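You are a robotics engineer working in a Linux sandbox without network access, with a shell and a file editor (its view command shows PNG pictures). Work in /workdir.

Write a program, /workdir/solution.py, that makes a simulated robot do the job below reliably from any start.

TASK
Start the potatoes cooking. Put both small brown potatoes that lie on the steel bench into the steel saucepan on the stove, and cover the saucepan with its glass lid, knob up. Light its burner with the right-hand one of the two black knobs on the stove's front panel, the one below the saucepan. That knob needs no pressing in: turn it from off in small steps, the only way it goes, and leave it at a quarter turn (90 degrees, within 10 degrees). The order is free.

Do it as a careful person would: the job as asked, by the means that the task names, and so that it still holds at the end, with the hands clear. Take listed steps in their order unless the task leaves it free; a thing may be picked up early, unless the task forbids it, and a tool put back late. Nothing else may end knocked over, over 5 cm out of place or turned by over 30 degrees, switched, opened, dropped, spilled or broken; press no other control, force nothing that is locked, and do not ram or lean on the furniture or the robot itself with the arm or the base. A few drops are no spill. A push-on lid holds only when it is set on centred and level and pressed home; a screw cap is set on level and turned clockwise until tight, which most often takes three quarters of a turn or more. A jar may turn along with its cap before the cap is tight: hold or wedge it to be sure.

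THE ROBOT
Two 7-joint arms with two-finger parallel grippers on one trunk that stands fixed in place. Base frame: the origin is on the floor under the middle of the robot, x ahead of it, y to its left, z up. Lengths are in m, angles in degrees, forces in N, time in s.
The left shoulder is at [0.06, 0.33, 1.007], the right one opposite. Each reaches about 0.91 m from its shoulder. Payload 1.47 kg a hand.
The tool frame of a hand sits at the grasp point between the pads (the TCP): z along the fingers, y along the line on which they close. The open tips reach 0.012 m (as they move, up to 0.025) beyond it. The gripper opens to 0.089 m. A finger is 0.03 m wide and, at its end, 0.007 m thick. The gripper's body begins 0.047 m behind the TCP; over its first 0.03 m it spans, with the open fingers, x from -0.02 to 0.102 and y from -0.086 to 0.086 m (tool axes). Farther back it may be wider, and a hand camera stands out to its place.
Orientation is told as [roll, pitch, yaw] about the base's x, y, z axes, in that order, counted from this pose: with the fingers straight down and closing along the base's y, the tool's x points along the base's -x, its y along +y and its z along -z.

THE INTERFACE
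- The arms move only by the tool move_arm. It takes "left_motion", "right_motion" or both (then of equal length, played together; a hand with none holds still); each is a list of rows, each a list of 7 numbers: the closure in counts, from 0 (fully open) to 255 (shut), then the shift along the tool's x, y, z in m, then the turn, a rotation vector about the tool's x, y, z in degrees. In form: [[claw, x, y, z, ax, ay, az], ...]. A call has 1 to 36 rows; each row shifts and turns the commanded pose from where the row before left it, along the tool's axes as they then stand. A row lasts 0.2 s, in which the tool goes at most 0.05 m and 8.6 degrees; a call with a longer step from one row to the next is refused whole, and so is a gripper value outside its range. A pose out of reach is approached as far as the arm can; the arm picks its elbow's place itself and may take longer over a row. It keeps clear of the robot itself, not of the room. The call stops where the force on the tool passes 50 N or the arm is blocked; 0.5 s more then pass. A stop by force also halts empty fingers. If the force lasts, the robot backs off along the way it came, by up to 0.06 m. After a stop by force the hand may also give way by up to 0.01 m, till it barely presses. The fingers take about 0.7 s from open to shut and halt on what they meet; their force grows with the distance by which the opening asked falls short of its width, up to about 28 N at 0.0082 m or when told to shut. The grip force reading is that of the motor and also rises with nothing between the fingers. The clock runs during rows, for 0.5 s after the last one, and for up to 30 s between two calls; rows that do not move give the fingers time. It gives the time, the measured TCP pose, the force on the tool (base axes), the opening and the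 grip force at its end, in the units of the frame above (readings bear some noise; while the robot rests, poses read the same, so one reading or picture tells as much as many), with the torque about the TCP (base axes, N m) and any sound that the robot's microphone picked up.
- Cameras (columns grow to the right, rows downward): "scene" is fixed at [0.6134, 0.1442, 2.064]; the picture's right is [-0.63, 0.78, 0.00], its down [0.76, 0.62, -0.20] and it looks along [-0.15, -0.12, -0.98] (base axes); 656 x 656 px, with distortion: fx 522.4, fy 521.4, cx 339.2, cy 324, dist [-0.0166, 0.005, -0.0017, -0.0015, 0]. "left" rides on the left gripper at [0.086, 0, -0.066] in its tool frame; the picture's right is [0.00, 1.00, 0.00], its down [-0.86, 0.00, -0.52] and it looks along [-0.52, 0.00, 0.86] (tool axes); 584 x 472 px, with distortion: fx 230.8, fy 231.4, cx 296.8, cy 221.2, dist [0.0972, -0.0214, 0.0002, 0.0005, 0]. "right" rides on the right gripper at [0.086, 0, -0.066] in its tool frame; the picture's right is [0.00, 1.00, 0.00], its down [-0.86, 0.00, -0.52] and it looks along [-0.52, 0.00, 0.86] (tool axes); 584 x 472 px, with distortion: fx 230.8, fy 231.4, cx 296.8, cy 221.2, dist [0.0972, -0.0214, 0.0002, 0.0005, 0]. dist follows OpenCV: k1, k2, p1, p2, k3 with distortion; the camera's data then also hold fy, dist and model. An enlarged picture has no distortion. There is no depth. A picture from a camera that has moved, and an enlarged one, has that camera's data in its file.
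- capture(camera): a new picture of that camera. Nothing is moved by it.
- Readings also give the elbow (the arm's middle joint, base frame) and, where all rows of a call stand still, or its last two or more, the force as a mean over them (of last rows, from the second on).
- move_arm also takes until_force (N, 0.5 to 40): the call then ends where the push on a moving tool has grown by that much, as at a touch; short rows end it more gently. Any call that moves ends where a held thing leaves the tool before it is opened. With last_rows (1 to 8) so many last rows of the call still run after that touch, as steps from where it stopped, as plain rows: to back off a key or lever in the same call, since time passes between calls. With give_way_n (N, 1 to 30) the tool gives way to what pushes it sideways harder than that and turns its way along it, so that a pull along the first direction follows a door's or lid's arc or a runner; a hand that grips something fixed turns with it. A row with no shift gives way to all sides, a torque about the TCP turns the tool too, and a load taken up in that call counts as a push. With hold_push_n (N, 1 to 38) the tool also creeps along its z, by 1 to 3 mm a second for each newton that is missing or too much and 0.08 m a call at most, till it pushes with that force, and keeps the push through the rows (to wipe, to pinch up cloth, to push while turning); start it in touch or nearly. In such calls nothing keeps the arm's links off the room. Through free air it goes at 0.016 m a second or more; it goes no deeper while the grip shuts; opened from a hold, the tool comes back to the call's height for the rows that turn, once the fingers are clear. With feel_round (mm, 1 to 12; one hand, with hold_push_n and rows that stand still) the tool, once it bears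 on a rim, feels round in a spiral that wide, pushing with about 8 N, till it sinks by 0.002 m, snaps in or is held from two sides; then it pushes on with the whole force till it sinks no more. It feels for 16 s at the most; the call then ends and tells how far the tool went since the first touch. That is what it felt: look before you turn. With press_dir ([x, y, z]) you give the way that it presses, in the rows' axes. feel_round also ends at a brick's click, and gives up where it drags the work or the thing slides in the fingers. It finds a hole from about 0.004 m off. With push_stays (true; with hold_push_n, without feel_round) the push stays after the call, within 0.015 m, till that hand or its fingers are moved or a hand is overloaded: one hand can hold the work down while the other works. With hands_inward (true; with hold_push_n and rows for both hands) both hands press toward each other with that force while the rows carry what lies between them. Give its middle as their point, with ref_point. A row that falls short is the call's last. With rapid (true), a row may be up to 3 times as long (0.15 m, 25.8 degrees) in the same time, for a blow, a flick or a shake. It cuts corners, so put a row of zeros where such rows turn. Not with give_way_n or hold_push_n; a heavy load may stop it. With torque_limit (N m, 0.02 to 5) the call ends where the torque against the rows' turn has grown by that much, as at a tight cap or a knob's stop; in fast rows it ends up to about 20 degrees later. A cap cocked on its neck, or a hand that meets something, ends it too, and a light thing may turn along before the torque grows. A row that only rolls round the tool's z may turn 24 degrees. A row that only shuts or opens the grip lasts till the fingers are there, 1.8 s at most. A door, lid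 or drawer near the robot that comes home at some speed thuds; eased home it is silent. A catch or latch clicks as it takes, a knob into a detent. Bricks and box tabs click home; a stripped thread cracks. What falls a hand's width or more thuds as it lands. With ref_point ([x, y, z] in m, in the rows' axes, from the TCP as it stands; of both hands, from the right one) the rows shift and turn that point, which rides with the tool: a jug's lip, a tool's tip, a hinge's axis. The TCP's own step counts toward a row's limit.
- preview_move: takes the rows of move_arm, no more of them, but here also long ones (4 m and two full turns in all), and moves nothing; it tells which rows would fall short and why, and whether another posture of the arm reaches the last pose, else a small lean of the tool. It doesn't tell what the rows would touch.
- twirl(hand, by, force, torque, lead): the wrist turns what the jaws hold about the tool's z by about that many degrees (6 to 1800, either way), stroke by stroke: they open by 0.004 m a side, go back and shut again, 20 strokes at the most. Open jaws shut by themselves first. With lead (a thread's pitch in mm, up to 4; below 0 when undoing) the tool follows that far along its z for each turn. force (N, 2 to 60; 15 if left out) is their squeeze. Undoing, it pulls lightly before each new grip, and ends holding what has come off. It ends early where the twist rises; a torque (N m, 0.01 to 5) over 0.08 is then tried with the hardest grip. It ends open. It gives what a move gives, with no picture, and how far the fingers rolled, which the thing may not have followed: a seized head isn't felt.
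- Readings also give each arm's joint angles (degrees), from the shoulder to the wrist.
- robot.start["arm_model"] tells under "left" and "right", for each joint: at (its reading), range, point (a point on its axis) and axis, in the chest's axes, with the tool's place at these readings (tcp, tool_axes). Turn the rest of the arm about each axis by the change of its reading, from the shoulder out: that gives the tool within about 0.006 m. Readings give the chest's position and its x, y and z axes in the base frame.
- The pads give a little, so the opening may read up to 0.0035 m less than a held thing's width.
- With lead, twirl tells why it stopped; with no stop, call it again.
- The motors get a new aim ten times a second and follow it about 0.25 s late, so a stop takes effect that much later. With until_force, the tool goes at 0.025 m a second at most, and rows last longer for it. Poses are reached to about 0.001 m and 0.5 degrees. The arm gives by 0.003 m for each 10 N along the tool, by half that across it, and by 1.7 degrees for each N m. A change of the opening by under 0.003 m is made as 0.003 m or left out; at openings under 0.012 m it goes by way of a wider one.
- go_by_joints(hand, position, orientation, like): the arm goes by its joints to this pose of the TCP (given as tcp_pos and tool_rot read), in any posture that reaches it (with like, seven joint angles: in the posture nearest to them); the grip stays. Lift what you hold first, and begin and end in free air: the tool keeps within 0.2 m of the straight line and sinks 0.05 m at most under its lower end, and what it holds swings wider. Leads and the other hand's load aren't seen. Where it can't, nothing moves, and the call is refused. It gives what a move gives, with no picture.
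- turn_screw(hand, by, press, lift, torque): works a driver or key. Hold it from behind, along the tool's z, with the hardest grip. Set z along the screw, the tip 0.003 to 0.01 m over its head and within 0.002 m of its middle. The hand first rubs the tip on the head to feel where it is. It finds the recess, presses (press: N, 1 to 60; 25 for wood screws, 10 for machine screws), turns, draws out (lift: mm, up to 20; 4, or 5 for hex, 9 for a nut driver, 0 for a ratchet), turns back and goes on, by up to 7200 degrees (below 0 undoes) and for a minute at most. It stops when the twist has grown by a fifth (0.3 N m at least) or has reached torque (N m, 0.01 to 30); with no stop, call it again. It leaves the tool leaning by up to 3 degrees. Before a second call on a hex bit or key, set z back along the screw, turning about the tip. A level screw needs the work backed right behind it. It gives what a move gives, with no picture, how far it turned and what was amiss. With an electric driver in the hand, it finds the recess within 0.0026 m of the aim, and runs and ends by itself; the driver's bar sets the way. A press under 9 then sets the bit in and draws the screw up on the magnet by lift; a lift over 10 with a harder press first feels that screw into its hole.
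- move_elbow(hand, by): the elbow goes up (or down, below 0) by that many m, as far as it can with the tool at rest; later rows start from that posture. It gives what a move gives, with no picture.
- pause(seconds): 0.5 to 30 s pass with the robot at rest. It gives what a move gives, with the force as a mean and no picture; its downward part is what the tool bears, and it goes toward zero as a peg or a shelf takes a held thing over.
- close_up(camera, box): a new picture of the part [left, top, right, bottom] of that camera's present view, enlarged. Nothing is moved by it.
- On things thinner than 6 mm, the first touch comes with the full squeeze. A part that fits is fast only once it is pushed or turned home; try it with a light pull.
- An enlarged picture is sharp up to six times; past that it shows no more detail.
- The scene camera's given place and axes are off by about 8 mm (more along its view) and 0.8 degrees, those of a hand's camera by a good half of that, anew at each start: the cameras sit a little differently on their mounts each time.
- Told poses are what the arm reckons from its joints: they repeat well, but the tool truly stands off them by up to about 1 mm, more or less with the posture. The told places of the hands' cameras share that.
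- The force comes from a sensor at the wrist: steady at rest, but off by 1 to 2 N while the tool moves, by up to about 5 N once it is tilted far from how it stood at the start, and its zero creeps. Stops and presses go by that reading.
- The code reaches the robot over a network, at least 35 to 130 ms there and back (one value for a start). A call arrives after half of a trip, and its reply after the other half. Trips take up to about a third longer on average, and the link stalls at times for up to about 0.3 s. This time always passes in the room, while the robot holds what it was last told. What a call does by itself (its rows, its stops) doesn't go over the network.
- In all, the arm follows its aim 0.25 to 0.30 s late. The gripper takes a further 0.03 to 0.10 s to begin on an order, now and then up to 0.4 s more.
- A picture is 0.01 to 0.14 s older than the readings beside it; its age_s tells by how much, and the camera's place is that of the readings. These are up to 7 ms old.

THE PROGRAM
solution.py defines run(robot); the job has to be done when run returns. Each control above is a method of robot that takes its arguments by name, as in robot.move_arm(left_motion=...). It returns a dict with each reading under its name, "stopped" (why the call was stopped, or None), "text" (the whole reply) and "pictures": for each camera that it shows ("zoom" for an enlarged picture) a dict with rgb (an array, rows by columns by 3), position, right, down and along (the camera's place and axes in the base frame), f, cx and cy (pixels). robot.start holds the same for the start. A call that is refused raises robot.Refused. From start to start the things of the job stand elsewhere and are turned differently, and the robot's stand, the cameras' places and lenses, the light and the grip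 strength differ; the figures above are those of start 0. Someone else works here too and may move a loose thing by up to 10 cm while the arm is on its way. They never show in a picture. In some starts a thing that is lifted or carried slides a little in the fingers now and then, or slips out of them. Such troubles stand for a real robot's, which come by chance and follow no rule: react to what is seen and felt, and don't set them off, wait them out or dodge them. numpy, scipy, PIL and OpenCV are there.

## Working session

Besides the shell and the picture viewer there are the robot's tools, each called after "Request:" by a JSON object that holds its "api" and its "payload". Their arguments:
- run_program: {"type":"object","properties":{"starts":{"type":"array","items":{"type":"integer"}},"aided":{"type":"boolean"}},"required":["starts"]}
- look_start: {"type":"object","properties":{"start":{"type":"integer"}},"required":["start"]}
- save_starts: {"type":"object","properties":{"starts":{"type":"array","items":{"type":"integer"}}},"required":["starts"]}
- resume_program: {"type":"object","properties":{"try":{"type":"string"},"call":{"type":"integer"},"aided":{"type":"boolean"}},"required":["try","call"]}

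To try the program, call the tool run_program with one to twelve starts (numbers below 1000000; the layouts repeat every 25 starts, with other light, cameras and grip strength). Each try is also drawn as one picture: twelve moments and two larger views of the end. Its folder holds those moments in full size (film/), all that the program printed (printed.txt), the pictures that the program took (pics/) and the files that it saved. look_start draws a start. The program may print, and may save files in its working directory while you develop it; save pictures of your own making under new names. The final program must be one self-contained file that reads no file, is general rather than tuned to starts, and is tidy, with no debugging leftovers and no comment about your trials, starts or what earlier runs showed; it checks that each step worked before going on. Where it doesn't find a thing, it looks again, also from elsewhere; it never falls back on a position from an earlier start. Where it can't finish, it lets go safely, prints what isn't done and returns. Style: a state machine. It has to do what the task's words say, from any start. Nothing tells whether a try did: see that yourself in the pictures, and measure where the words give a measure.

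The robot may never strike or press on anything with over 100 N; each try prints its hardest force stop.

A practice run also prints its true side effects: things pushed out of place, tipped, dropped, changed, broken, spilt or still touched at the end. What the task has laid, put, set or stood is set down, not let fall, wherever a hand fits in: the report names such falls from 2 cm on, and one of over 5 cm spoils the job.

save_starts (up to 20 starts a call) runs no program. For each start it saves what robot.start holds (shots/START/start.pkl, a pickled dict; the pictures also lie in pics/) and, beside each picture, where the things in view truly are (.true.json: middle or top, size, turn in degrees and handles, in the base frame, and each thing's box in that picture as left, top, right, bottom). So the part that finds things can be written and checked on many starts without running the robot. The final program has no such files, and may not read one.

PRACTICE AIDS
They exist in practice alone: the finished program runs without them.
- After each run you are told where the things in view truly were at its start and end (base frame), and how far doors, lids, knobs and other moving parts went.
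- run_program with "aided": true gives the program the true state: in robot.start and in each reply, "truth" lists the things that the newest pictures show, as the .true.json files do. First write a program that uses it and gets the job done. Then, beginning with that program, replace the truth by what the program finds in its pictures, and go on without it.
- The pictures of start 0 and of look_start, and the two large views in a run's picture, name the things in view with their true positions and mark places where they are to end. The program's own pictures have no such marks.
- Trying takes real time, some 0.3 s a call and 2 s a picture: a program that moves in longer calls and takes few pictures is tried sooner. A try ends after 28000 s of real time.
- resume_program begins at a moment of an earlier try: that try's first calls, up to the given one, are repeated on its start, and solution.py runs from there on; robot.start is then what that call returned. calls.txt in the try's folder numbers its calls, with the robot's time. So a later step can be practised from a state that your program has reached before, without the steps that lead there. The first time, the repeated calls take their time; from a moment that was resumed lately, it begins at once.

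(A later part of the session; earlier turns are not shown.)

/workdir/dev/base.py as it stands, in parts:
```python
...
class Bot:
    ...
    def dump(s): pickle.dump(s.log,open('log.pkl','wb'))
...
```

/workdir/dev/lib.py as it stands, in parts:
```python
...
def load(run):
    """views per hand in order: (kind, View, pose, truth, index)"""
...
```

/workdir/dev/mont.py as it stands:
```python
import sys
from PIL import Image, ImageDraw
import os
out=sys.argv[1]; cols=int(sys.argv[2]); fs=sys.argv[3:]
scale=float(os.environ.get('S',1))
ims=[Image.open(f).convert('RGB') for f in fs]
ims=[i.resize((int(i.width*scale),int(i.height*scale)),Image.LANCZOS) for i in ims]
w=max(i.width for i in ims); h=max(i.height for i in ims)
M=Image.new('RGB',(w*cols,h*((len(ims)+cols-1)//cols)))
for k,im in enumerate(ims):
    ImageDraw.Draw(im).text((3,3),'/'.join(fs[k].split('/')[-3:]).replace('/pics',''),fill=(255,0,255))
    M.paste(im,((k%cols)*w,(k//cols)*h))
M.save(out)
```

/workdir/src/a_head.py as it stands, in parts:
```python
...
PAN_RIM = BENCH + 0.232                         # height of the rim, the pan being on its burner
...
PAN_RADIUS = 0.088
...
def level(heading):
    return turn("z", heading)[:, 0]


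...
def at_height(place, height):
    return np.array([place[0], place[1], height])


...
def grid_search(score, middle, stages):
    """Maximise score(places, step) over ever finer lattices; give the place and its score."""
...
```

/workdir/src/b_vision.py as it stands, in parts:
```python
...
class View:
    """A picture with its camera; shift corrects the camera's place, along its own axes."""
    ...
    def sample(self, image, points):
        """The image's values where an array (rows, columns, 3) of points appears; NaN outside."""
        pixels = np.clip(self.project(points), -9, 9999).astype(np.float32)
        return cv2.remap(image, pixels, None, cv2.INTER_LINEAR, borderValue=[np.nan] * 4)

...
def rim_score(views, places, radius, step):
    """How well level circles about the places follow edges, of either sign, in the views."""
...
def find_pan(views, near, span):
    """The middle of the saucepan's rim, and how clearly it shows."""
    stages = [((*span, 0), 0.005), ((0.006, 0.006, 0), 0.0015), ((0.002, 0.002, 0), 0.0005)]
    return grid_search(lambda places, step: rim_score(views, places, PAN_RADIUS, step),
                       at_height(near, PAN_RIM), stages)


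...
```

```bash
cd /workdir; cut -c1-230 runs/009_start0/trace.txt | sed -n 1,200p; ls runs/009_start0/pics | head -100 | tr '\n' ' '
```

```text
[1] clear_view go l t4.6 p[0.4195 0.2702 1.1502] r[-0.2 34.8 170.0] q[10 -48 0 140 0 54 0] F[-0.2 -0.4 -0.5] T[0.04 -0.06 0.04] w0.0889 
[2] clear_view capture
      # lid [0.505  0.468  0.8315] 1.1213436
[3] clear_view mo l t10.2 p[0.3799 0.4007 1.1701] r[0.2 25.1 179.9] q[2 -48 -11 130 -5 72 -6] F[-0.4 -0.4 -0.5] T[0.06 -0.09 0.04] w0.0889 
[4] find_pan go r t14.4 p[0.4497 -0.1502 1.1402] r[0.0 40.0 -160.0] q[58 -42 -24 137 -35 46 31] F[-0.3 1.0 0.5] T[-0.11 0.0 -0.12] w0.0889 
[5] find_pan capture
[6] find_pan mo r t17.5 p[0.4998 -0.1003 1.1701] r[0.1 62.2 -169.8] q[38 -29 -7 136 -63 23 68] F[-0.8 2.3 0.9] T[-0.16 0.04 -0.34] w0.0889 
[7] find_pan capture
[8] find_pan mo r t23.4 p[0.7072 -0.0462 1.1225] r[-0.3 50.2 -160.3] q[38 14 -16 98 1 18 4] F[-0.6 1.3 0.7] T[-0.12 0.01 -0.19] w0.0889 
[9] find_pan capture
      # pan [ 0.0015 -0.0005  0.    ] 0.55115837
      # handle -126.99999999999999 bowl [ 0.6785 -0.302   0.839 ]
[10] find_knobs mo r t29.3 p[0.4503 -0.1494 1.1403] r[0.2 40.2 -160.0] q[41 -38 -11 138 -20 41 20] F[-0.5 1.2 0.6] T[-0.14 0.0 -0.14] w0.0889 
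[11] find_knobs go r t30.5 p[0.4502 -0.1494 1.1402] r[0.1 40.2 -160.1] q[58 -42 -23 137 -35 46 31] F[-0.1 0.7 0.5] T[-0.08 0.01 -0.09] w0.0889 
[12] find_knobs mo r t33.5 p[0.4589 0.0941 0.9529] r[0.0 61.8 -169.8] q[45 8 12 126 -98 42 126] F[-0.8 2.2 0.2] T[-0.12 -0.04 -0.33] w0.0889 
[13] find_knobs capture
[14] find_knobs close_up
[15] find_knobs close_up
      # knob [0.607  0.0502 0.8433] 0.14703011662828658
[16] find_potato mo r t37.1 p[0.4503 -0.1498 1.1401] r[-0.4 40.2 -160.0] q[56 -41 -23 137 -34 45 30] F[0.0 0.9 0.9] T[-0.1 0.07 -0.1] w0.0889 
[17] find_potato capture
      # seen [(array([ 0.3963, -0.3048]), 92, 0.58), (array([ 0.3944, -0.0828]), -145, 0.52)]
[18] approach_potato mo r t46.5 p[0.3977 -0.3231 0.868] r[0.1 15.2 -88.0] q[70 -59 -75 148 -47 63 -60] F[0.0 -0.4 0.5] T[0.04 0.01 0.0] w0.0889 
[19] approach_potato capture
      # seen [(array([ 0.3967, -0.3054]), 96, 0.61)]
[20] take_potato mo r t47.5 p[0.3977 -0.3229 0.8684] r[0.1 15.1 -88.1] q[70 -59 -75 148 -47 63 -60] F[0.3 -0.4 0.4] T[0.05 0.04 0.01] w0.0889 
[21] take_potato mo r t50.6 p[0.3971 -0.3079 0.8103] r[0.1 15.1 -88.1] q[77 -56 -87 150 -55 53 -56] F[0.3 -0.6 0.4] T[0.08 0.03 0.02] w0.0889 
[22] take_potato capture
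      # seen [(array([ 0.3968, -0.3066]), 94, 0.62)]
[23] take_potato mo r t52.6 p[0.3971 -0.308 0.8104] r[0.1 15.1 -88.1] q[77 -56 -87 150 -55 53 -56] F[0.2 -0.4 0.7] T[0.05 0.02 0.01] w0.0387 
[24] take_potato mo r t54.2 p[0.3973 -0.3173 0.8473] r[0.1 15.1 -88.1] q[72 -58 -79 149 -50 59 -59] F[0.1 -0.5 0.1] T[0.06 0.02 0.0] w0.0387 
[25] carry_potato mo r t65.7 p[0.5804 0.0033 1.0628] r[-25.2 16.8 145.1] q[86 10 -55 105 6 39 61] F[-0.1 0.9 0.5] T[-0.14 0.03 -0.08] w0.0387 
[26] carry_potato mo r t67.7 p[0.7677 0.0046 1.065] r[-25.3 16.7 145.0] q[40 51 -36 43 32 62 46] F[-0.2 1.2 1.3] T[-0.14 0.07 -0.09] w0.0387 
[27] release_potato capture
      # pan [0.003  0.0025 0.    ] 0.2013287
[28] make_safe mo r t74.1 p[0.4806 0.0294 0.8359] r[-25.3 16.8 145.2] q[65 18 -26 133 -27 3 100] F[-0.2 0.7 0.5] T[-0.09 0.01 -0.06] w0.0387 
[29] make_safe mo r t76.1 p[0.4796 0.03 0.8155] r[-25.2 16.8 145.2] q[66 21 -27 133 -28 0 101] F[-0.2 0.9 0.4] T[-0.12 0.01 -0.08] w0.0387 STOP stopped in row 7 (right hand): the force on the tool changed by as much as was asked; 
[30] make_safe mo r t77.2 p[0.4798 0.0296 0.8158] r[-25.2 16.8 145.2] q[66 21 -27 133 -27 0 101] F[-0.5 1.0 2.9] T[-0.13 0.07 -0.09] w0.0637 
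[31] make_safe mo r t79.1 p[0.4575 0.0196 0.8618] r[-25.3 16.8 145.2] q[72 10 -32 137 -32 7 103] F[0.0 0.7 0.6] T[-0.09 0.02 -0.06] w0.0637 
[32] count_potatoes mo r t82.7 p[0.7094 -0.0469 1.1217] r[-0.1 49.8 -160.2] q[37 15 -15 97 0 19 5] F[-0.3 1.6 0.7] T[-0.14 0.02 -0.21] w0.0637 
[33] count_potatoes mo r t84.0 p[0.7093 -0.0469 1.1216] r[-0.1 49.9 -160.3] q[37 15 -15 97 0 19 5] F[-0.4 1.3 0.6] T[-0.11 0.0 -0.17] w0.0884 
[34] count_potatoes capture
[35] count_potatoes close_up
      # in pan []
[36] find_potato mo r t87.1 p[0.45 -0.149 1.1392] r[0.3 40.1 -160.1] q[39 -38 -10 138 -19 41 19] F[-0.3 0.8 0.6] T[-0.08 0.01 -0.1] w0.0884 
[37] find_potato go r t88.3 p[0.45 -0.1495 1.1402] r[0.2 40.1 -159.6] q[58 -42 -24 137 -35 46 31] F[-0.2 1.1 0.5] T[-0.11 0.01 -0.12] w0.0884 
[38] find_potato capture
      # seen [(array([0.4851, 0.0359]), 158, 0.55), (array([ 0.3938, -0.0835]), -141, 0.52)]
[39] approach_potato mo r t96.7 p[0.4689 0.0433 0.8684] r[0.0 14.8 158.0] q[58 19 -13 112 -14 45 78] F[0.3 0.2 0.1] T[-0.03 0.02 -0.02] w0.0884 
[40] approach_potato capture
      # seen [(array([0.4879, 0.0371]), 158, 0.57), (array([ 0.3967, -0.0813]), -142, 0.53)]
[41] take_potato mo r t97.8 p[0.471 0.0438 0.8683] r[0.0 14.8 158.1] q[58 20 -13 112 -14 45 78] F[-0.1 0.7 0.3] T[-0.09 -0.02 -0.03] w0.0884 
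[42] take_potato mo r t100.8 p[0.4859 0.0379 0.8104] r[0.0 14.8 158.1] q[56 26 -13 112 -13 37 77] F[0.0 0.5 0.2] T[-0.05 -0.01 -0.02] w0.0884 
[43] take_potato capture
      # seen [(array([0.4873, 0.037 ]), 156, 0.58)]
[44] take_potato mo r t102.8 p[0.4857 0.0379 0.8105] r[0.0 14.8 158.1] q[56 26 -13 112 -13 37 77] F[-0.2 0.6 0.4] T[-0.07 -0.03 -0.01] w0.0395 
[45] take_potato mo r t104.4 p[0.4775 0.0415 0.8471] r[0.0 14.8 158.1] q[57 22 -12 112 -14 42 78] F[-0.1 0.5 -0.2] T[-0.06 -0.03 -0.01] w0.0387 
[46] carry_potato mo r t113.9 p[0.7865 -0.0152 1.0634] r[22.8 33.9 -99.4] q[-9 54 60 57 -40 49 -38] F[-0.2 0.5 0.6] T[-0.08 0.04 -0.06] w0.0387 
[47] release_potato capture
      # pan [-0.007  -0.0015  0.    ] 0.21892792
[48] make_safe mo r t120.2 p[0.4796 0.0288 0.8375] r[22.8 33.9 -99.4] q[66 23 -38 135 -53 -24 19] F[-0.2 0.8 0.2] T[-0.09 0.02 -0.09] w0.0387 
[49] make_safe mo r t122.3 p[0.4797 0.0286 0.8148] r[22.8 33.9 -99.4] q[67 28 -39 135 -47 -29 16] F[-0.2 0.7 2.1] T[-0.1 0.08 -0.07] w0.0387 STOP stopped in row 7 (right hand): the force on the tool changed by as much as was asked
[50] make_safe mo r t123.6 p[0.4797 0.0288 0.8155] r[22.7 34.0 -99.4] q[67 28 -39 135 -47 -29 16] F[0.6 0.9 2.9] T[-0.07 0.04 -0.08] w0.0632 
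[51] make_safe mo r t125.5 p[0.4557 0.0054 0.8563] r[22.8 33.9 -99.4] q[70 15 -42 143 -50 -22 13] F[-0.1 0.4 0.4] T[-0.04 0.01 -0.05] w0.0637 
[52] count_potatoes mo r t130.2 p[0.7078 -0.0476 1.1207] r[-0.1 50.1 -159.9] q[-13 18 41 96 -35 22 28] F[-0.6 1.4 0.7] T[-0.13 0.01 -0.19] w0.0637 
[53] count_potatoes mo r t131.3 p[0.7078 -0.0476 1.1205] r[-0.1 50.1 -159.9] q[-13 18 41 96 -35 22 28] F[-0.5 1.3 0.5] T[-0.11 -0.01 -0.17] w0.0884 
[54] count_potatoes capture
[55] count_potatoes close_up
      # in pan []
[56] find_potato mo r t134.4 p[0.4492 -0.1506 1.1391] r[-0.1 40.3 -159.8] q[-7 -43 25 138 27 43 -16] F[-0.3 1.4 0.6] T[-0.16 0.02 -0.14] w0.0884 
[57] find_potato go r t136.6 p[0.4503 -0.15 1.1397] r[0.1 39.8 -159.9] q[58 -42 -24 137 -35 46 31] F[-0.5 1.0 0.6] T[-0.12 -0.02 -0.13] w0.0884 
[58] find_potato capture
      # seen [(array([ 0.3942, -0.0836]), -142, 0.52), (array([0.4991, 0.0334]), 73, 0.52)]
[59] approach_potato mo r t143.8 p[0.3797 -0.0949 0.8676] r[-0.1 15.0 -142.3] q[75 -17 -42 154 -23 26 15] F[0.1 -0.1 0.1] T[0.0 0.03 -0.01] w0.0884 
[60] approach_potato capture
      # seen [(array([ 0.3955, -0.0813]), -139, 0.53)]
[61] take_potato mo r t144.8 p[0.3811 -0.0925 0.8678] r[0.0 15.0 -142.2] q[75 -16 -42 153 -23 26 15] F[0.1 0.0 0.4] T[0.01 0.01 0.0] w0.0884 
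[62] take_potato mo r t148.1 p[0.3933 -0.0828 0.8097] r[0.0 15.0 -142.2] q[85 1 -48 153 3 12 -4] F[0.1 0.1 0.4] T[-0.01 0.01 -0.01] w0.0884 
[63] take_potato capture
      # seen [(array([ 0.3954, -0.0816]), -142, 0.53)]
[64] take_potato mo r t150.1 p[0.3932 -0.0827 0.8098] r[0.0 15.0 -142.2] q[85 1 -48 153 3 12 -4] F[0.0 0.2 0.5] T[-0.02 0.03 -0.01] w0.0408 
[65] take_potato mo r t151.7 p[0.386 -0.0888 0.8467] r[0.0 15.0 -142.2] q[81 -11 -47 153 -20 21 13] F[-0.1 0.0 -0.1] T[0.0 0.0 0.0] w0.0408 
[66] carry_potato mo r t160.0 p[0.7783 -0.0091 1.0663] r[34.5 21.7 -74.7] q[39 44 -33 59 48 51 -98] F[-0.3 0.5 0.6] T[-0.09 0.01 -0.06] w0.0395 
[67] release_potato capture
      # pan [0.0005 0.001  0.    ] 0.41473368
[68] release_potato mo r t161.0 p[0.7793 -0.0086 1.0657] r[34.5 21.6 -74.8] q[39 44 -33 58 48 51 -98] F[-0.1 0.2 0.4] T[-0.05 0.02 -0.03] w0.0395 
[69] release_potato mo r t166.3 p[0.8155 0.0266 0.9674] r[34.5 21.6 -74.8] q[35 61 -30 44 52 47 -97] F[0.0 0.5 0.8] T[-0.08 0.04 -0.05] w0.0395 
      # short 0.0017810256140409627
[70] release_potato mo r t167.3 p[0.8154 0.0266 0.9669] r[34.5 21.6 -74.8] q[35 61 -30 44 52 47 -97] F[-0.1 0.4 0.8] T[-0.07 0.03 -0.05] w0.0491 
[71] release_potato mo r t169.6 p[0.7788 -0.0082 1.0656] r[34.5 21.6 -74.8] q[40 44 -35 58 50 52 -98] F[0.1 0.5 0.5] T[-0.06 0.04 -0.05] w0.0491 
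[72] count_potatoes mo r t172.6 p[0.7076 -0.0444 1.1221] r[-0.5 49.9 -160.6] q[78 28 -64 94 45 26 -24] F[-0.2 1.2 0.3] T[-0.11 0.03 -0.15] w0.0491 
[73] count_potatoes mo r t173.6 p[0.7083 -0.045 1.1221] r[0.3 50.1 -160.1] q[78 28 -64 94 44 25 -24] F[-0.2 1.4 0.4] T[-0.11 0.0 -0.18] w0.0889 
[74] count_potatoes capture
[75] count_potatoes close_up
      # in pan [(array([0.0227, 0.0435]), 0.57), (array([0.0365, 0.099 ]), 0.42), (array([0.0684, 0.081 ]), 0.42)]
[76] find_potato mo r t176.9 p[0.4492 -0.1487 1.1392] r[0.1 40.4 -160.0] q[155 50 -144 136 45 51 -28] F[0.1 0.9 0.4] T[-0.07 0.03 -0.1] w0.0889 
[77] find_potato go r t181.6 p[0.4498 -0.1496 1.1401] r[-0.2 40.1 -160.2] q[58 -42 -24 137 -35 46 31] F[-0.3 0.8 0.5] T[-0.09 0.0 -0.1] w0.0889 
[78] find_potato capture
      # seen [(array([0.4989, 0.0341]), 73, 0.51)]
[79] approach_potato mo r t188.0 p[0.4938 0.0174 0.8679] r[0.1 14.9 -106.4] q[85 25 -52 116 43 44 -67] F[0.2 -0.2 -0.1] T[0.06 0.05 0.0] w0.0889 
[80] approach_potato capture
      # seen [(array([0.502 , 0.0338]), 76, 0.59), (array([ 0.6177, -0.0956]), 77, 0.24), (array([0.3706, 0.0218]), 55, 0.23)]
[81] take_potato mo r t189.0 p[0.497 0.0163 0.8686] r[0.0 15.0 -106.6] q[84 26 -52 115 44 44 -68] F[0.0 -0.3 0.4] T[0.05 0.0 0.0] w0.0889 
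[82] take_potato mo r t192.1 p[0.5017 0.0312 0.8102] r[0.0 15.0 -106.6] q[79 34 -46 113 53 41 -73] F[0.1 -0.5 0.4] T[0.07 0.02 0.01] w0.0889 
[83] take_potato capture
      # seen [(array([0.5013, 0.0336]), 74, 0.61)]
[84] take_potato mo r t194.1 p[0.5015 0.0311 0.8105] r[0.0 15.0 -106.5] q[79 34 -45 113 53 41 -73] F[0.2 -0.4 0.4] T[0.08 0.02 0.01] w0.0385 
[85] take_potato mo r t195.7 p[0.4982 0.0225 0.8468] r[0.0 15.0 -106.5] q[82 28 -49 115 47 43 -69] F[0.0 -0.3 -0.1] T[0.04 -0.02 0.0] w0.0385 
[86] carry_potato mo r t204.5 p[0.7831 -0.0183 1.065] r[-34.5 21.6 122.1] q[59 57 -68 59 50 51 58] F[-0.6 1.1 0.0] T[-0.11 -0.05 -0.13] w0.0372 
[87] release_potato capture
      # pan [-0.003 -0.001  0.   ] 0.44220093
[88] release_potato mo r t205.6 p[0.7795 -0.0201 1.065] r[-34.6 21.6 122.1] q[60 56 -69 61 49 50 58] F[-0.1 1.6 0.0] T[-0.15 0.01 -0.18] w0.0372 
[89] release_potato mo r t210.8 p[0.8303 -0.0169 0.966] r[-34.6 21.7 122.1] q[48 69 -61 48 51 45 61] F[-0.1 1.0 0.1] T[-0.1 0.0 -0.11] w0.0372 
      # short 0.000655469964212585
[90] release_potato mo r t211.9 p[0.8293 -0.0163 0.9655] r[-34.6 21.6 121.8] q[49 69 -61 48 51 45 61] F[-0.1 1.2 0.4] T[-0.11 0.0 -0.14] w0.0473 
[91] release_potato mo r t214.2 p[0.7799 -0.02 1.0648] r[-34.6 21.6 121.8] q[60 57 -69 60 50 51 58] F[0.0 1.2 0.0] T[-0.12 0.0 -0.13] w0.0473 
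[92] count_potatoes mo r t217.0 p[0.7058 -0.0478 1.1215] r[-0.2 50.0 -160.1] q[79 28 -64 95 45 26 -25] F[-0.1 1.1 0.6] T[-0.1 0.04 -0.16] w0.0476 
[93] count_potatoes mo r t218.3 p[0.7058 -0.0475 1.1214] r[-0.2 50.0 -160.2] q[79 28 -64 95 45 26 -25] F[-0.1 1.3 0.6] T[-0.12 0.04 -0.17] w0.0889 
[94] count_potatoes capture
[95] count_potatoes close_up
      # in pan [(array([ 0.0482, -0.0108]), 0.61), (array([0.0251, 0.0419]), 0.57), (array([0.0386, 0.0981]), 0.45), (array([0.0709, 0.0783]), 0.45)]
[96] sight_pan mo r t221.5 p[0.4493 -0.1504 1.1393] r[-0.2 40.5 -160.2] q[154 51 -144 136 45 51 -28] F[-0.4 0.6 0.5] T[-0.04 -0.01 -0.09] w0.0889 
[97] sight_pan go r t225.6 p[0.4498 -0.1496 1.14] r[0.0 39.8 -160.1] q[58 -42 -24 137 -35 46 31] F[-0.1 1.1 0.2] T[-0.11 -0.01 -0.12] w0.0889 
[98] sight_pan mo r t228.4 p[0.3998 -0.4204 1.1696] r[0.0 25.0 -179.9] q[44 -56 -32 125 -34 81 16] F[-0.1 0.8 0.3] T[-0.09 0.0 -0.05] w0.0889 
[99] sight_pan go l t229.7 p[0.4207 0.2698 1.1492] r[-0.3 34.9 169.9] q[9 -48 0 140 0 53 -1] F[0.2 0.0 -0.5] T[-0.01 0.0 0.0] w0.0889 
[100] sight_pan mo l t233.9 p[0.7927 -0.0054 1.0914] r[-0.1 39.0 155.5] q[20 46 10 47 -10 48 4] F[0.8 -0.1 -0.5] T[-0.01 0.04 0.0] w0.0889 
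[101] sight_pan capture
      # pan [-0.009   0.0125  0.    ] 0.1562567
[102] make_safe mo l t236.9 p[0.7645 0.0072 1.1332] r[-0.1 39.1 155.5] q[19 36 10 56 -9 49 4] F[0.6 -0.1 -0.6] T[-0.01 0.02 -0.01] w0.0889 
[103] sight_pan mo l t240.9 p[0.4203 0.2698 1.1499] r[-0.3 35.1 169.9] q[9 -48 0 140 0 53 -1] F[0.5 0.1 -0.1] T[0.0 0.06 0.0] w0.0889 
[104] sight_pan mo l t245.7 p[0.7932 -0.0049 1.093] r[0.0 39.0 155.5] q[20 46 10 47 -9 49 4] F[0.4 -0.2 -0.5] T[0.0 0.0 0.01] w0.0889 
[105] sight_pan capture
      # pan [-0.0005 -0.0025  0.    ] 0.33919388
[106] find_lid mo l t252.0 p[0.4209 0.2698 1.1504] r[0.1 34.9 170.1] q[8 -48 1 140 2 53 -2] F[0.7 0.0 -0.2] T[-0.01 0.06 0.0] w0.0889 
[107] find_lid capture
      # lid [0.505  0.466  0.8315] 1.1120113
[108] approach_lid mo l t257.8 p[0.481 0.4808 0.8961] r[-0.2 38.8 150.0] q[48 -32 -78 149 8 20 -71] F[0.7 0.0 -0.1] T[0.01 0.07 0.0] w0.0889 
[109] approach_lid capture
      # lid [0.504  0.462  0.8315] 0.9726447
[110] take_lid mo l t259.0 p[0.4796 0.4766 0.8964] r[-0.2 38.8 150.0] q[47 -32 -78 149 8 19 -71] F[0.5 -0.1 -0.5] T[-0.01 0.03 -0.01] w0.0889 
[111] take_lid mo l t262.1 p[0.5013 0.4636 0.8464] r[-0.1 38.8 150.0] q[68 -33 -96 148 10 9 -74] F[0.3 -0.1 -0.2] T[0.02 0.02 0.02] w0.0889 
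[112] take_lid capture
      # lid fit [-0.001   0.0023  0.0022] [-0.6902 -0.6902] 1.5822737
[113] take_lid mo l t265.8 p[0.5007 0.4658 0.8462] r[-0.2 38.8 150.0] q[68 -33 -96 148 9 9 -74] F[0.4 -0.1 -0.3] T[0.0 0.01 0.0] w0.0889 
[114] take_lid mo l t267.3 p[0.5007 0.466 0.8462] r[-0.1 38.8 150.0] q[68 -33 -96 148 9 9 -74] F[0.5 0.0 -0.3] T[-0.02 0.06 -0.03] w0.0403 
[115] take_lid mo l t269.1 p[0.493 0.4664 0.8821] r[-0.1 38.7 150.0] q[55 -32 -83 149 9 15 -71] F[0.7 -0.1 -3.6] T[-0.01 0.03 -0.01] w0.0403 
[116] carry_lid mo l t277.4 p[0.6438 -0.0097 1.0939] r[-0.3 39.2 155.0] q[8 13 25 98 -18 32 18] F[0.3 -0.4 -3.1] T[0.01 0.01 0.03] w0.0403 
[117] carry_lid mo l t279.9 p[0.792 -0.0086 1.0943] r[-0.3 39.1 155.1] q[15 47 22 46 -21 50 8] F[0.6 -0.1 -3.5] T[-0.02 0.02 0.0] w0.0403 
[118] set_lid capture
      # lid fit [-0.002   0.001  -0.0062] [-1.0353 -0.3451] 1.6163906
[119] set_lid mo l t283.2 p[0.7933 -0.0092 1.0982] r[-0.3 39.1 155.1] q[16 48 21 43 -21 52 7] F[0.5 0.0 -3.4] T[-0.03 0.03 -0.02] w0.0403 
[120] set_lid capture
      # lid fit [-0.0002  0.     -0.0007] [-1.0353 -0.    ] 1.574595
[121] set_lid mo l t289.3 p[0.7934 -0.0089 1.0776] r[0.0 39.2 155.2] q[14 47 21 50 -20 47 8] F[-0.1 0.5 -1.5] T[-0.06 0.01 0.0] w0.0403 STOP stopped in row 14 (left hand): the force on the tool changed by as much as was asked; the
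      # short 0.008151480464280707
[122] set_lid mo l t290.6 p[0.7934 -0.0097 1.0779] r[-0.2 38.9 155.1] q[15 47 21 49 -21 48 8] F[0.6 0.1 -0.4] T[-0.03 0.04 -0.02] w0.0889 
[123] set_lid mo l t292.0 p[0.7702 0.0011 1.1269] r[-0.1 38.8 155.1] q[13 40 22 52 -19 51 8] F[0.6 -0.1 -0.8] T[-0.02 0.01 -0.01] w0.0889 
[124] check_lid mo l t293.7 p[0.7702 0.002 1.1177] r[-0.2 38.9 155.1] q[13 40 22 55 -19 49 8] F[0.3 0.1 -0.5] T[0.0 0.01 -0.01] w0.0889 
[125] check_lid capture
      # lid fit [-0.0005  0.      0.0037] [-0.6903 -0.    ] 1.5759729
[126] check_lid mo l t299.9 p[0.4206 0.269 1.1496] r[0.1 35.1 170.2] q[-2 -49 8 140 11 54 -9] F[0.6 -0.2 -0.1] T[0.02 0.08 0.02] w0.0889 
[127] check_lid mo l t301.6 p[0.3807 0.3985 1.1701] r[0.0 25.0 180.0] q[-10 -46 -4 130 3 72 -14] F[0.5 0.0 0.2] T[-0.01 0.08 0.02] w0.0889 
[128] check_lid go r t303.9 p[0.4499 -0.1512 1.1404] r[0.1 40.0 -160.0] q[58 -42 -24 137 -35 46 31] F[-0.2 0.7 0.6] T[-0.08 0.02 -0.09] w0.0889 
[129] check_knob mo r t307.3 p[0.5428 0.0491 0.8622] r[-0.2 78.1 -179.9] q[44 30 10 121 -119 65 151] F[-0.7 2.7 0.3] T[-0.05 0.0 -0.43] w0.0889 
[130] check_knob capture
[131] check_knob close_up
      # angle 0.13543125904262818
[132] turn_knob mo r t309.9 p[0.5429 0.0505 0.8624] r[0.1 78.1 -179.6] q[44 30 10 121 -119 65 151] F[-0.6 2.7 0.5] T[-0.05 0.03 -0.43] w0.0237 
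[133] turn_knob mo r t311.0 p[0.5686 0.0499 0.8425] r[0.2 78.1 -179.5] q[43 35 9 116 -122 64 152] F[-0.4 3.0 0.3] T[-0.05 0.01 -0.46] w0.0237 
[134] turn_knob mo r t312.6 p[0.5935 0.0491 0.8369] r[0.2 78.1 -179.5] q[42 37 8 112 -124 62 152] F[-1.0 2.5 0.6] T[-0.04 0.03 -0.41] w0.0237 
[135] turn_knob mo r t313.7 p[0.5927 0.0496 0.8371] r[0.1 78.1 -179.6] q[42 37 8 112 -124 62 152] F[-0.3 2.9 0.4] T[-0.04 -0.12 -0.44] w0.0088 
[136] turn_knob mo r t314.8 p[0.5927 0.05 0.8373] r[37.5 74.1 -141.8] q[42 37 7 112 -123 62 141] F[-1.0 3.4 0.5] T[-0.04 -0.44 -0.63] w0.0091 
[137] turn_knob mo r t315.8 p[0.5926 0.0501 0.8375] r[54.1 65.8 -123.8] q[43 37 6 112 -121 60 130] F[-2.1 4.6 0.4] T[-0.03 -0.14 -0.71] w0.0096 
[138] turn_knob mo r t316.9 p[0.5925 0.0502 0.8379] r[61.7 56.7 -114.4] q[43 36 5 112 -121 58 120] F[-1.6 4.7 0.4] T[-0.03 -0.19 -0.71] w0.0099 
[139] turn_knob mo r t318.0 p[0.5926 0.0504 0.8385] r[65.4 47.5 -109.0] q[44 36 4 112 -120 56 109] F[-1.2 5.6 -0.1] T[-0.04 -0.06 -0.7] w0.0109 
[140] turn_knob mo r t319.0 p[0.5928 0.0504 0.8389] r[67.6 37.7 -104.5] q[46 35 2 111 -118 53 98] F[-1.1 5.6 -0.5] T[-0.04 -0.1 -0.67] w0.0112 
[141] turn_knob mo r t320.1 p[0.5932 0.0504 0.839] r[68.8 28.1 -100.7] q[46 35 1 111 -117 52 88] F[-1.1 5.8 -1.9] T[-0.05 -0.17 -0.63] w0.0117 
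[142] turn_knob mo r t321.1 p[0.5936 0.05 0.8391] r[69.2 18.7 -96.9] q[47 34 0 111 -116 50 77] F[-0.6 5.8 -1.8] T[-0.07 -0.16 -0.57] w0.012 
[143] turn_knob mo r t322.2 p[0.5944 0.0501 0.8393] r[69.1 9.4 -93.5] q[47 34 -1 110 -116 48 66] F[0.8 5.2 -3.3] T[-0.06 -0.17 -0.55] w0.012 
[144] turn_knob mo r t323.3 p[0.5951 0.0501 0.8396] r[68.1 0.1 -90.5] q[47 34 -2 110 -114 46 55] F[2.0 7.1 -3.8] T[-0.06 -0.16 -0.76] w0.0125 heard: click
[145] turn_knob mo r t324.8 p[0.5947 0.0498 0.8393] r[68.2 0.0 -90.4] q[47 34 -2 110 -114 47 55] F[-2.3 1.6 -0.4] T[-0.1 0.02 -0.35] w0.0221 
[146] turn_knob mo r t326.4 p[0.5574 0.0493 0.8568] r[68.3 0.1 -89.9] q[50 28 0 117 -112 49 55] F[-0.6 2.1 0.1] T[-0.09 -0.03 -0.32] w0.0221 
[147] check_knob mo r t329.8 p[0.5441 0.0496 0.8618] r[0.7 77.9 -179.1] q[45 30 8 121 -119 65 151] F[-0.5 2.7 0.3] T[-0.04 0.0 -0.43] w0.0221 
[148] check_knob mo r t331.3 p[0.5443 0.0493 0.862] r[1.0 77.9 -178.7] q[45 30 8 121 -119 65 151] F[-0.5 2.5 0.4] T[-0.04 0.02 -0.4] w0.0889 
[149] check_knob capture
[150] check_knob close_up
      # angle 89.18646364061009
[151] check_knob mo r t334.9 p[0.4494 -0.1501 1.1401] r[-0.4 40.2 -160.0] q[56 -42 -23 137 -33 45 30] F[-0.1 0.8 -0.1] T[-0.07 -0.03 -0.11] w0.0889 
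000_left.json 000_left.png 000_right.json 000_right.png 000_scene.json 000_scene.png 002_left.json 002_left.png 006_right.json 006_right.png 009_right.json 009_right.png 012_right.json 012_right.png 017_right.json 017_right.png 018_zoom.json 018_zoom.png 019_zoom.json 019_zoom.png 022_right.json 022_right.png 025_right.json 025_right.png 028_right.json 028_right.png 035_right.json 035_right.png 044_right.json 044_right.png 045_zoom.json 045_zoom.png 049_right.json 049_right.png 052_right.json 052_right.png 055_right.json 055_right.png 061_right.json 061_right.png 070_right.json 070_right.png 071_zoom.json 071_zoom.png 074_right.json 074_right.png 077_right.json 077_right.png 080_right.json 080_right.png 086_right.json 086_right.png 094_right.json 094_right.png 095_zoom.json 095_zoom.png 099_right.json 099_right.png 101_right.json 101_right.png 105_right.json 105_right.png 110_right.json 110_right.png 118_right.json 118_right.png 119_zoom.json 119_zoom.png 126_left.json 126_left.png 131_left.json 131_left.png 133_left.json 133_left.png 135_left.json 135_left.png 139_left.json 139_left.png 146_left.json 146_left.png 148_left.json 148_left.png 154_left.json 154_left.png 159_right.json 159_right.png 160_zoom.json 160_zoom.png 180_right.json 180_right.png 181_zoom.json 181_zoom.png 
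```

```bash
cd /workdir; P=runs/009_start0/pics; S=0.9 python3 dev/mont.py v/a.png 3 $P/035_right.png $P/061_right.png $P/086_right.png $P/110_right.png $P/126_left.png $P/131_left.png; cat runs/009_start0/printed.txt
```

```text
release_potato: the saucepan does not show where it should
release_potato: the saucepan does not show where it should
sight_pan: the saucepan does not show where it should
All done.
```

View /workdir/v/a.png

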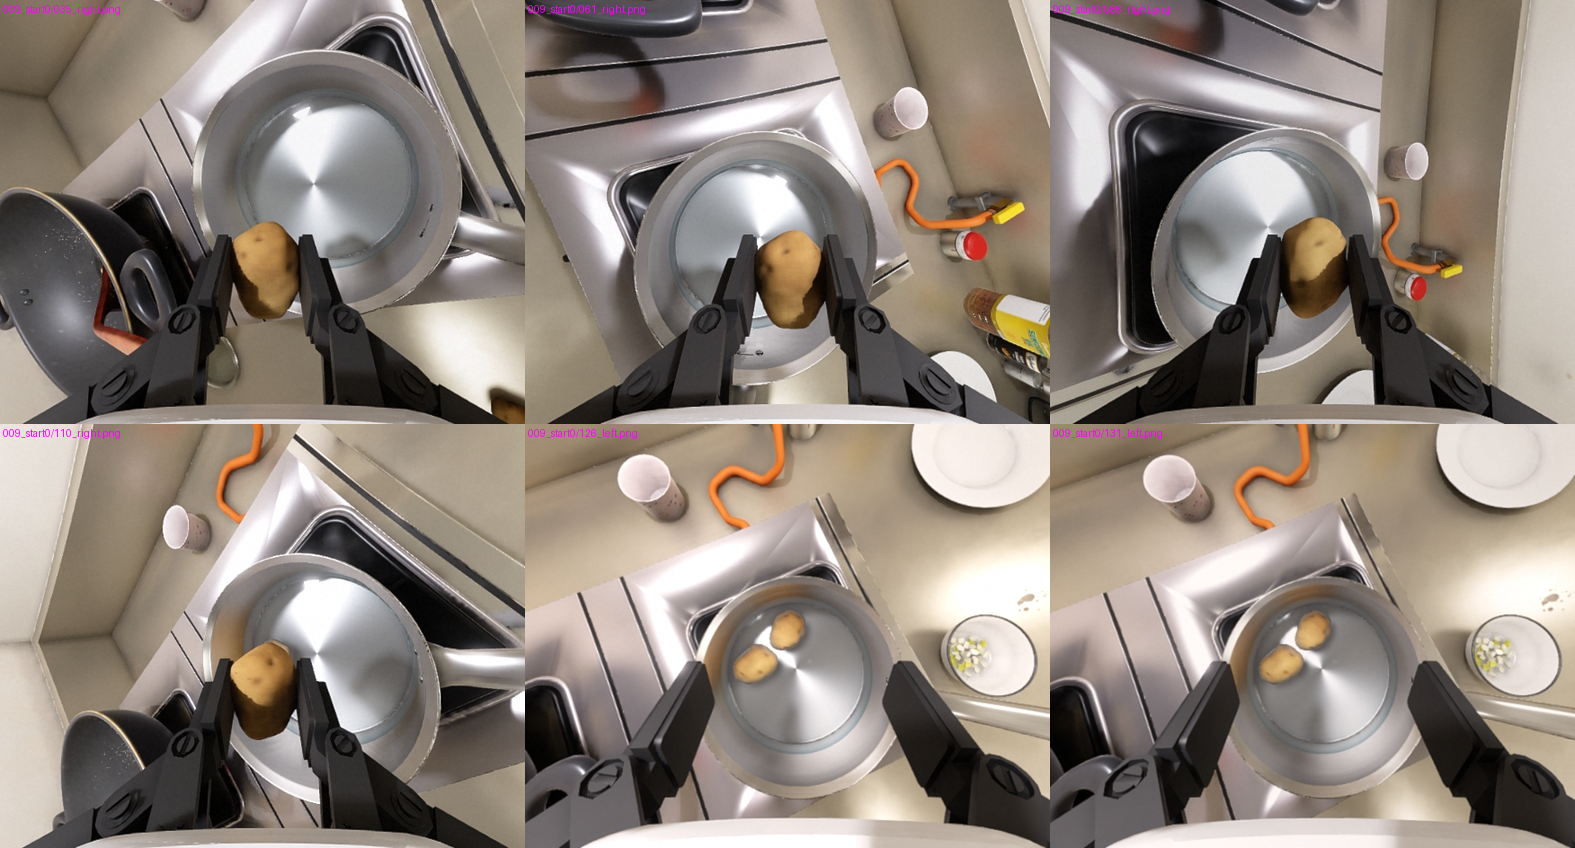

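```bash
cd /workdir; cat > dev/t_pan2.py <<'EOF'
exec(open('dev/lib.py').read())
import re
cases=[]
for run in sorted(glob.glob('runs/009_*')):
    D=load(run); tr=open(run+'/trace.txt').read().split('\n')
    idx={int(re.match(r'\[(\d+)\] (\w+)',tr[i-1]).group(1)):re.match(r'\[(\d+)\] (\w+)',tr[i-1]).group(2) for i,l in enumerate(tr) if l.strip().startswith('# pan')}
    for h in('left','right'):
        for n,v,ps,t,i in D[h]:
            if i in idx and n=='capture':
                cases.append((run,i,idx[i],v,ps,t))
pickle.dump([(r,i,s,v.__dict__,tuple(ps),t) for r,i,s,v,ps,t in cases],open('v/pan_cases.pkl','wb'))
print(len(cases)); print([x for x in cases[0][5] if 'pan' in x['name']])
EOF
python3 dev/t_pan2.py; cat dev/t_rim.py | head -40
```

```text
50
[{'name': 'saucepan', 'centre': [0.746, -0.077, 0.967], 'size': [0.344, 0.178, 0.097], 'yaw': -124.0, 'tilt': 0, 'foot_top_z': [0.918, 1.015], 'handles': [[0.684, -0.168, 1.003]]}, {'name': 'saucepan lid', 'centre': [0.502, 0.465, 0.809], 'size': [0.18, 0.18, 0.058], 'yaw': 52.0, 'tilt': 0, 'foot_top_z': [0.78, 0.838], 'handles': [[0.502, 0.465, 0.832]]}, {'name': 'right pan support', 'centre': [0.8, -0.006, 0.898], 'size': [0.229, 0.229, 0.039], 'yaw': -90.0, 'tilt': 0, 'foot_top_z': [0.879, 0.918]}]
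exec(open('dev/lib.py').read())
data=[]
for run in sorted(glob.glob('runs/006_*')):
    D=load(run); R=[v[1] for v in D['right']]; K=true_of(D['log'][0][2]['truth'],'right knob of the stove')[0]; data.append((R,K+[0.175,-0.056,0]))
for z in (1.008,1.010,1.012,1.014):
  for r in (0.082,0.083,0.084,0.087,0.088,0.089):
    PAN_RIM=z;PAN_RADIUS=r; out=[]
    for R,tp in data:
        for v in R[3:5]:
            p,sc=find_pan([v],tp,(0.005,0.005)); out.append(np.r_[(p-tp)[:2]*1000,sc*100])
    out=np.array(out); print(z,r,out.mean(0),out.std(0))
rows=[]
for R,tp in data[:4]:
    ang=np.radians(np.arange(0,360,0.3)); rr=np.arange(0.074,0.096,0.00015)
    G=at_height(tp,1.012)+rr[:,None,None]*np.stack([np.cos(ang),np.sin(ang),0*ang],-1)
    rows.append(np.nan_to_num(R[3].sample(R[3].rgb,G)))
cv2.imwrite('v/a.png',np.vstack(rows)[...,::-1].astype(np.uint8))
```

```bash
cd /workdir; cat > dev/t_pan3.py <<'EOF'
exec(open('dev/lib.py').read())
C=pickle.load(open('v/pan_cases.pkl','rb'))
def mk(d):
    v=View.__new__(View); v.__dict__.update(d); return v
def centre(t):
    p=[x for x in t if x['name']=='saucepan'][0]
    return at_height(np.array(p['centre'])-0.0855*level(p['yaw']),PAN_RIM)
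def fit(v,near,span):
    stages=[((span,span,0),0.002),((0.003,0.003,0),0.001),((0.001,0.001,0),0.0005)]
    return grid_search(lambda places, step: rim_score([v], places, PAN_RADIUS, step),near,stages)
for r,i,s,d,ps,t in C:
    v=mk(d); c=centre(t); K=None
    a=find_pan([v],c+[0.002,0.002,0],(0.02,0.02)); b=fit(v,c+[0.001,0.001,0],0.02)
    print(r[9:],i,s[:9],'c',(c[:2]*1000),'old',(a[0]-c)[:2]*1000,round(float(a[1]),2),'new',(b[0]-c)[:2]*1000,round(float(b[1]),2),'dist',round(v.origin[2]-PAN_RIM,3))
EOF
python3 dev/t_pan3.py
```

```text
start0 101 sight_pan c [793.8  -6.1] old [-6.5 12. ] 0.16 new [ 0.5 -2.5] 0.34 dist 0.182
start0 105 sight_pan c [793.8  -6.1] old [-6. 13.] 0.16 new [ 1.5 -3.5] 0.34 dist 0.182
start0 9 find_pan c [801.  -4.] old [-2.5 -3. ] 0.55 new [-2.5 -3. ] 0.55 dist 0.223
start0 27 release_p c [801.  -4.] old [ 0. -1.] 0.2 new [-3. -4.] 0.3 dist 0.133
start0 47 release_p c [801.  -4.] old [-1.  -1.5] 0.37 new [-1.  -1.5] 0.37 dist 0.153
start0 67 release_p c [801.  -4.] old [-2. -2.] 0.41 new [-2. -2.] 0.41 dist 0.138
start0 87 release_p c [796.6  -4.3] old [-0.5 -3. ] 0.44 new [-0.5 -3. ] 0.44 dist 0.135
start10 61 sight_pan c [ 801. -104.] old [ 6.  -2.5] 0.14 new [-1.5 -2.5] 0.23 dist 0.186
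start10 65 sight_pan c [ 801. -104.] old [-1. -4.] 0.23 new [-1.  -4.5] 0.25 dist 0.183
start10 69 sight_pan c [ 801. -104.] old [10.5 -1.5] 0.12 new [-1.5 -3.5] 0.26 dist 0.183
start10 73 sight_pan c [ 801. -104.] old [-3.5  4. ] 0.18 new [-3.5  4. ] 0.18 dist 0.183
start10 77 sight_pan c [ 801. -104.] old [-2.5 -4. ] 0.25 new [-2.5 -4. ] 0.25 dist 0.182
start10 82 sight_pan c [ 801. -104.] old [5. 7.] 0.14 new [-2.  -3.5] 0.24 dist 0.186
start10 86 sight_pan c [ 801. -104.] old [-3.  5.] 0.17 new [-1.5 -4.5] 0.23 dist 0.185
start10 91 sight_pan c [ 801. -104.] old [-4.5  4. ] 0.2 new [-1. -5.] 0.22 dist 0.186
start10 95 sight_pan c [ 801. -104.] old [4. 6.] 0.13 new [-1.5 -3.5] 0.22 dist 0.185
start10 99 sight_pan c [ 801. -104.] old [-3.5  4. ] 0.17 new [-2.5 -3.5] 0.26 dist 0.184
start10 103 sight_pan c [ 801. -104.] old [4.  4.5] 0.15 new [ 0.  -4.5] 0.23 dist 0.182
start10 107 sight_pan c [ 801. -104.] old [-2.  -3.5] 0.26 new [-2.  -3.5] 0.26 dist 0.182
start10 9 find_pan c [ 801. -104.] old [-0.5 -1.5] 0.61 new [-0.5 -1.5] 0.61 dist 0.214
start10 27 release_p c [ 801. -104.] old [-2.  -1.5] 0.41 new [-2.  -1.5] 0.41 dist 0.133
start10 47 release_p c [ 801. -104.] old [ 1.  -3.5] 0.43 new [ 1.  -3.5] 0.43 dist 0.13
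start4 170 sight_pan c [ 801. -104.] old [ -4.5 -10.5] 0.18 new [ -5. -11.] 0.18 dist 0.187
start4 174 sight_pan c [ 801. -104.] old [ 2.5 15. ] 0.14 new [-1.  -2.5] 0.24 dist 0.186
start4 178 sight_pan c [ 801. -104.] old [ 0.  -2.5] 0.22 new [ -4.5 -10.5] 0.19 dist 0.185
start4 182 sight_pan c [ 801. -104.] old [-1.5 -2.5] 0.25 new [-1.5 -2.5] 0.25 dist 0.185
start4 186 sight_pan c [ 801. -104.] old [-1.  -2.5] 0.24 new [-1.  -2.5] 0.24 dist 0.184
start4 9 find_pan c [ 801. -104.] old [-3. -2.] 0.53 new [-3. -2.] 0.53 dist 0.222
start4 113 release_p c [ 801. -104.] old [ 0.5 -1. ] 0.3 new [ 0.5 -1. ] 0.3 dist 0.134
start4 136 release_p c [ 801. -104.] old [-2.5  0. ] 0.29 new [-2.5  0. ] 0.29 dist 0.132
start4 156 release_p c [ 801. -104.] old [ 0.5 -3.5] 0.41 new [ 0.5 -3.5] 0.41 dist 0.132
start5 66 sight_pan c [751.  -4.] old [17.  -7.5] 0.2 new [ 0. -3.] 0.36 dist 0.181
start5 70 sight_pan c [751.  -4.] old [15. -7.] 0.19 new [-0.5 -3.5] 0.35 dist 0.18
start5 9 find_pan c [751.  -4.] old [-1.  -4.5] 0.25 new [-1.  -4.5] 0.25 dist 0.224
start5 15 find_pan c [751.  -4.] old [ 0.5 -3. ] 0.59 new [ 0.5 -3. ] 0.59 dist 0.224
start5 32 release_p c [751.  -4.] old [-0.5 -0.5] 0.29 new [-0.5 -0.5] 0.29 dist 0.137
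start5 52 release_p c [751.  -4.] old [-1.5 -1. ] 0.29 new [-1.5 -2.5] 0.34 dist 0.138
start6 139 sight_pan c [801. -54.] old [ 1.5 -2. ] 0.29 new [ 1.5 -2. ] 0.29 dist 0.192
start6 9 find_pan c [801. -54.] old [-2.5 -3. ] 0.51 new [-2.5 -3. ] 0.51 dist 0.225
start6 26 release_p c [801. -54.] old [-15.   2.] 0.2 new [-1.  1.] 0.28 dist 0.138
start6 46 release_p c [801. -54.] old [-3.5  1. ] 0.29 new [-0.5 -1.5] 0.32 dist 0.153
start6 66 release_p c [801. -54.] old [-0.5 17. ] 0.2 new [-0.5 17. ] 0.2 dist 0.137
start6 86 release_p c [801. -54.] old [-3. -2.] 0.28 new [-3. -2.] 0.28 dist 0.14
start6 105 release_p c [801. -54.] old [-2.5 -1.5] 0.26 new [-2.5 -1.5] 0.26 dist 0.137
start6 125 release_p c [801. -54.] old [ 0.5 -2.5] 0.42 new [ 0.5 -3. ] 0.42 dist 0.14
start9 60 sight_pan c [701. -54.] old [ 8. -9.] 0.28 new [ 1.  -2.5] 0.32 dist 0.181
start9 64 sight_pan c [701. -54.] old [11.5 -7.5] 0.22 new [ 1.  -2.5] 0.35 dist 0.179
start9 9 find_pan c [701. -54.] old [ 0.  -1.5] 0.52 new [ 0.  -1.5] 0.52 dist 0.22
start9 25 release_p c [701. -54.] old [-0.5 -2.5] 0.4 new [-0.5 -2.5] 0.4 dist 0.126
start9 44 release_p c [701. -54.] old [ 1. -5.] 0.42 new [ 1. -5.] 0.42 dist 0.126
```

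```bash
cd /workdir; cat > dev/t_mv.py <<'EOF'
exec(open('dev/lib.py').read())
for run in sys.argv[1:]:
    log=pickle.load(open(run+'/log.pkl','rb')); last=None
    print(run)
    for i,(n,kw,rep) in enumerate(log):
        for x in rep.get('truth') or []:
            if x['name']=='saucepan':
                c=(tuple(x['centre']),x['yaw'],x['tilt'])
                if c!=last: print('  ',i,n,c)
                last=c
EOF
python3 dev/t_mv.py runs/009_*
cat > dev/t_pan4.py <<'EOF'
exec(open('dev/t_pan3.py').read().split('for r,i,s')[0])
rows=[]
for k in [0,3,4,7,10,20,22,27,28,31,33,38,41,45]:
    r,i,s,d,ps,t=C[k]; v=mk(d); c=centre(t)+[-0.001,-0.002,0]
    ang=np.radians(np.arange(0,360,0.3)); rr=np.arange(0.070,0.100,0.0003)
    G=c+rr[:,None,None]*np.stack([np.cos(ang),np.sin(ang),0*ang],-1)
    im=np.nan_to_num(v.sample(v.rgb,G)).astype(np.uint8).copy(); im[60,::20]=(255,0,0); im[37,::20]=(0,255,0); im[0]=0
    rows.append(im)
cv2.imwrite('v/a.png',np.vstack(rows)[...,::-1])
EOF
python3 dev/t_pan4.py
```

```text
runs/009_start0
   0 start ((0.752, -0.074, 0.967), -125.0, 0)
   71 move_arm ((0.75, -0.076, 0.967), -123.0, 0)
   91 move_arm ((0.746, -0.077, 0.967), -124.0, 0)
runs/009_start10
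   0 start ((0.752, -0.174, 0.967), -125.0, 0)
runs/009_start4
   0 start ((0.752, -0.174, 0.967), -125.0, 0)
runs/009_start5
   0 start ((0.702, -0.074, 0.967), -125.0, 0)
runs/009_start6
   0 start ((0.752, -0.124, 0.967), -125.0, 0)
runs/009_start9
   0 start ((0.652, -0.124, 0.967), -125.0, 0)
```

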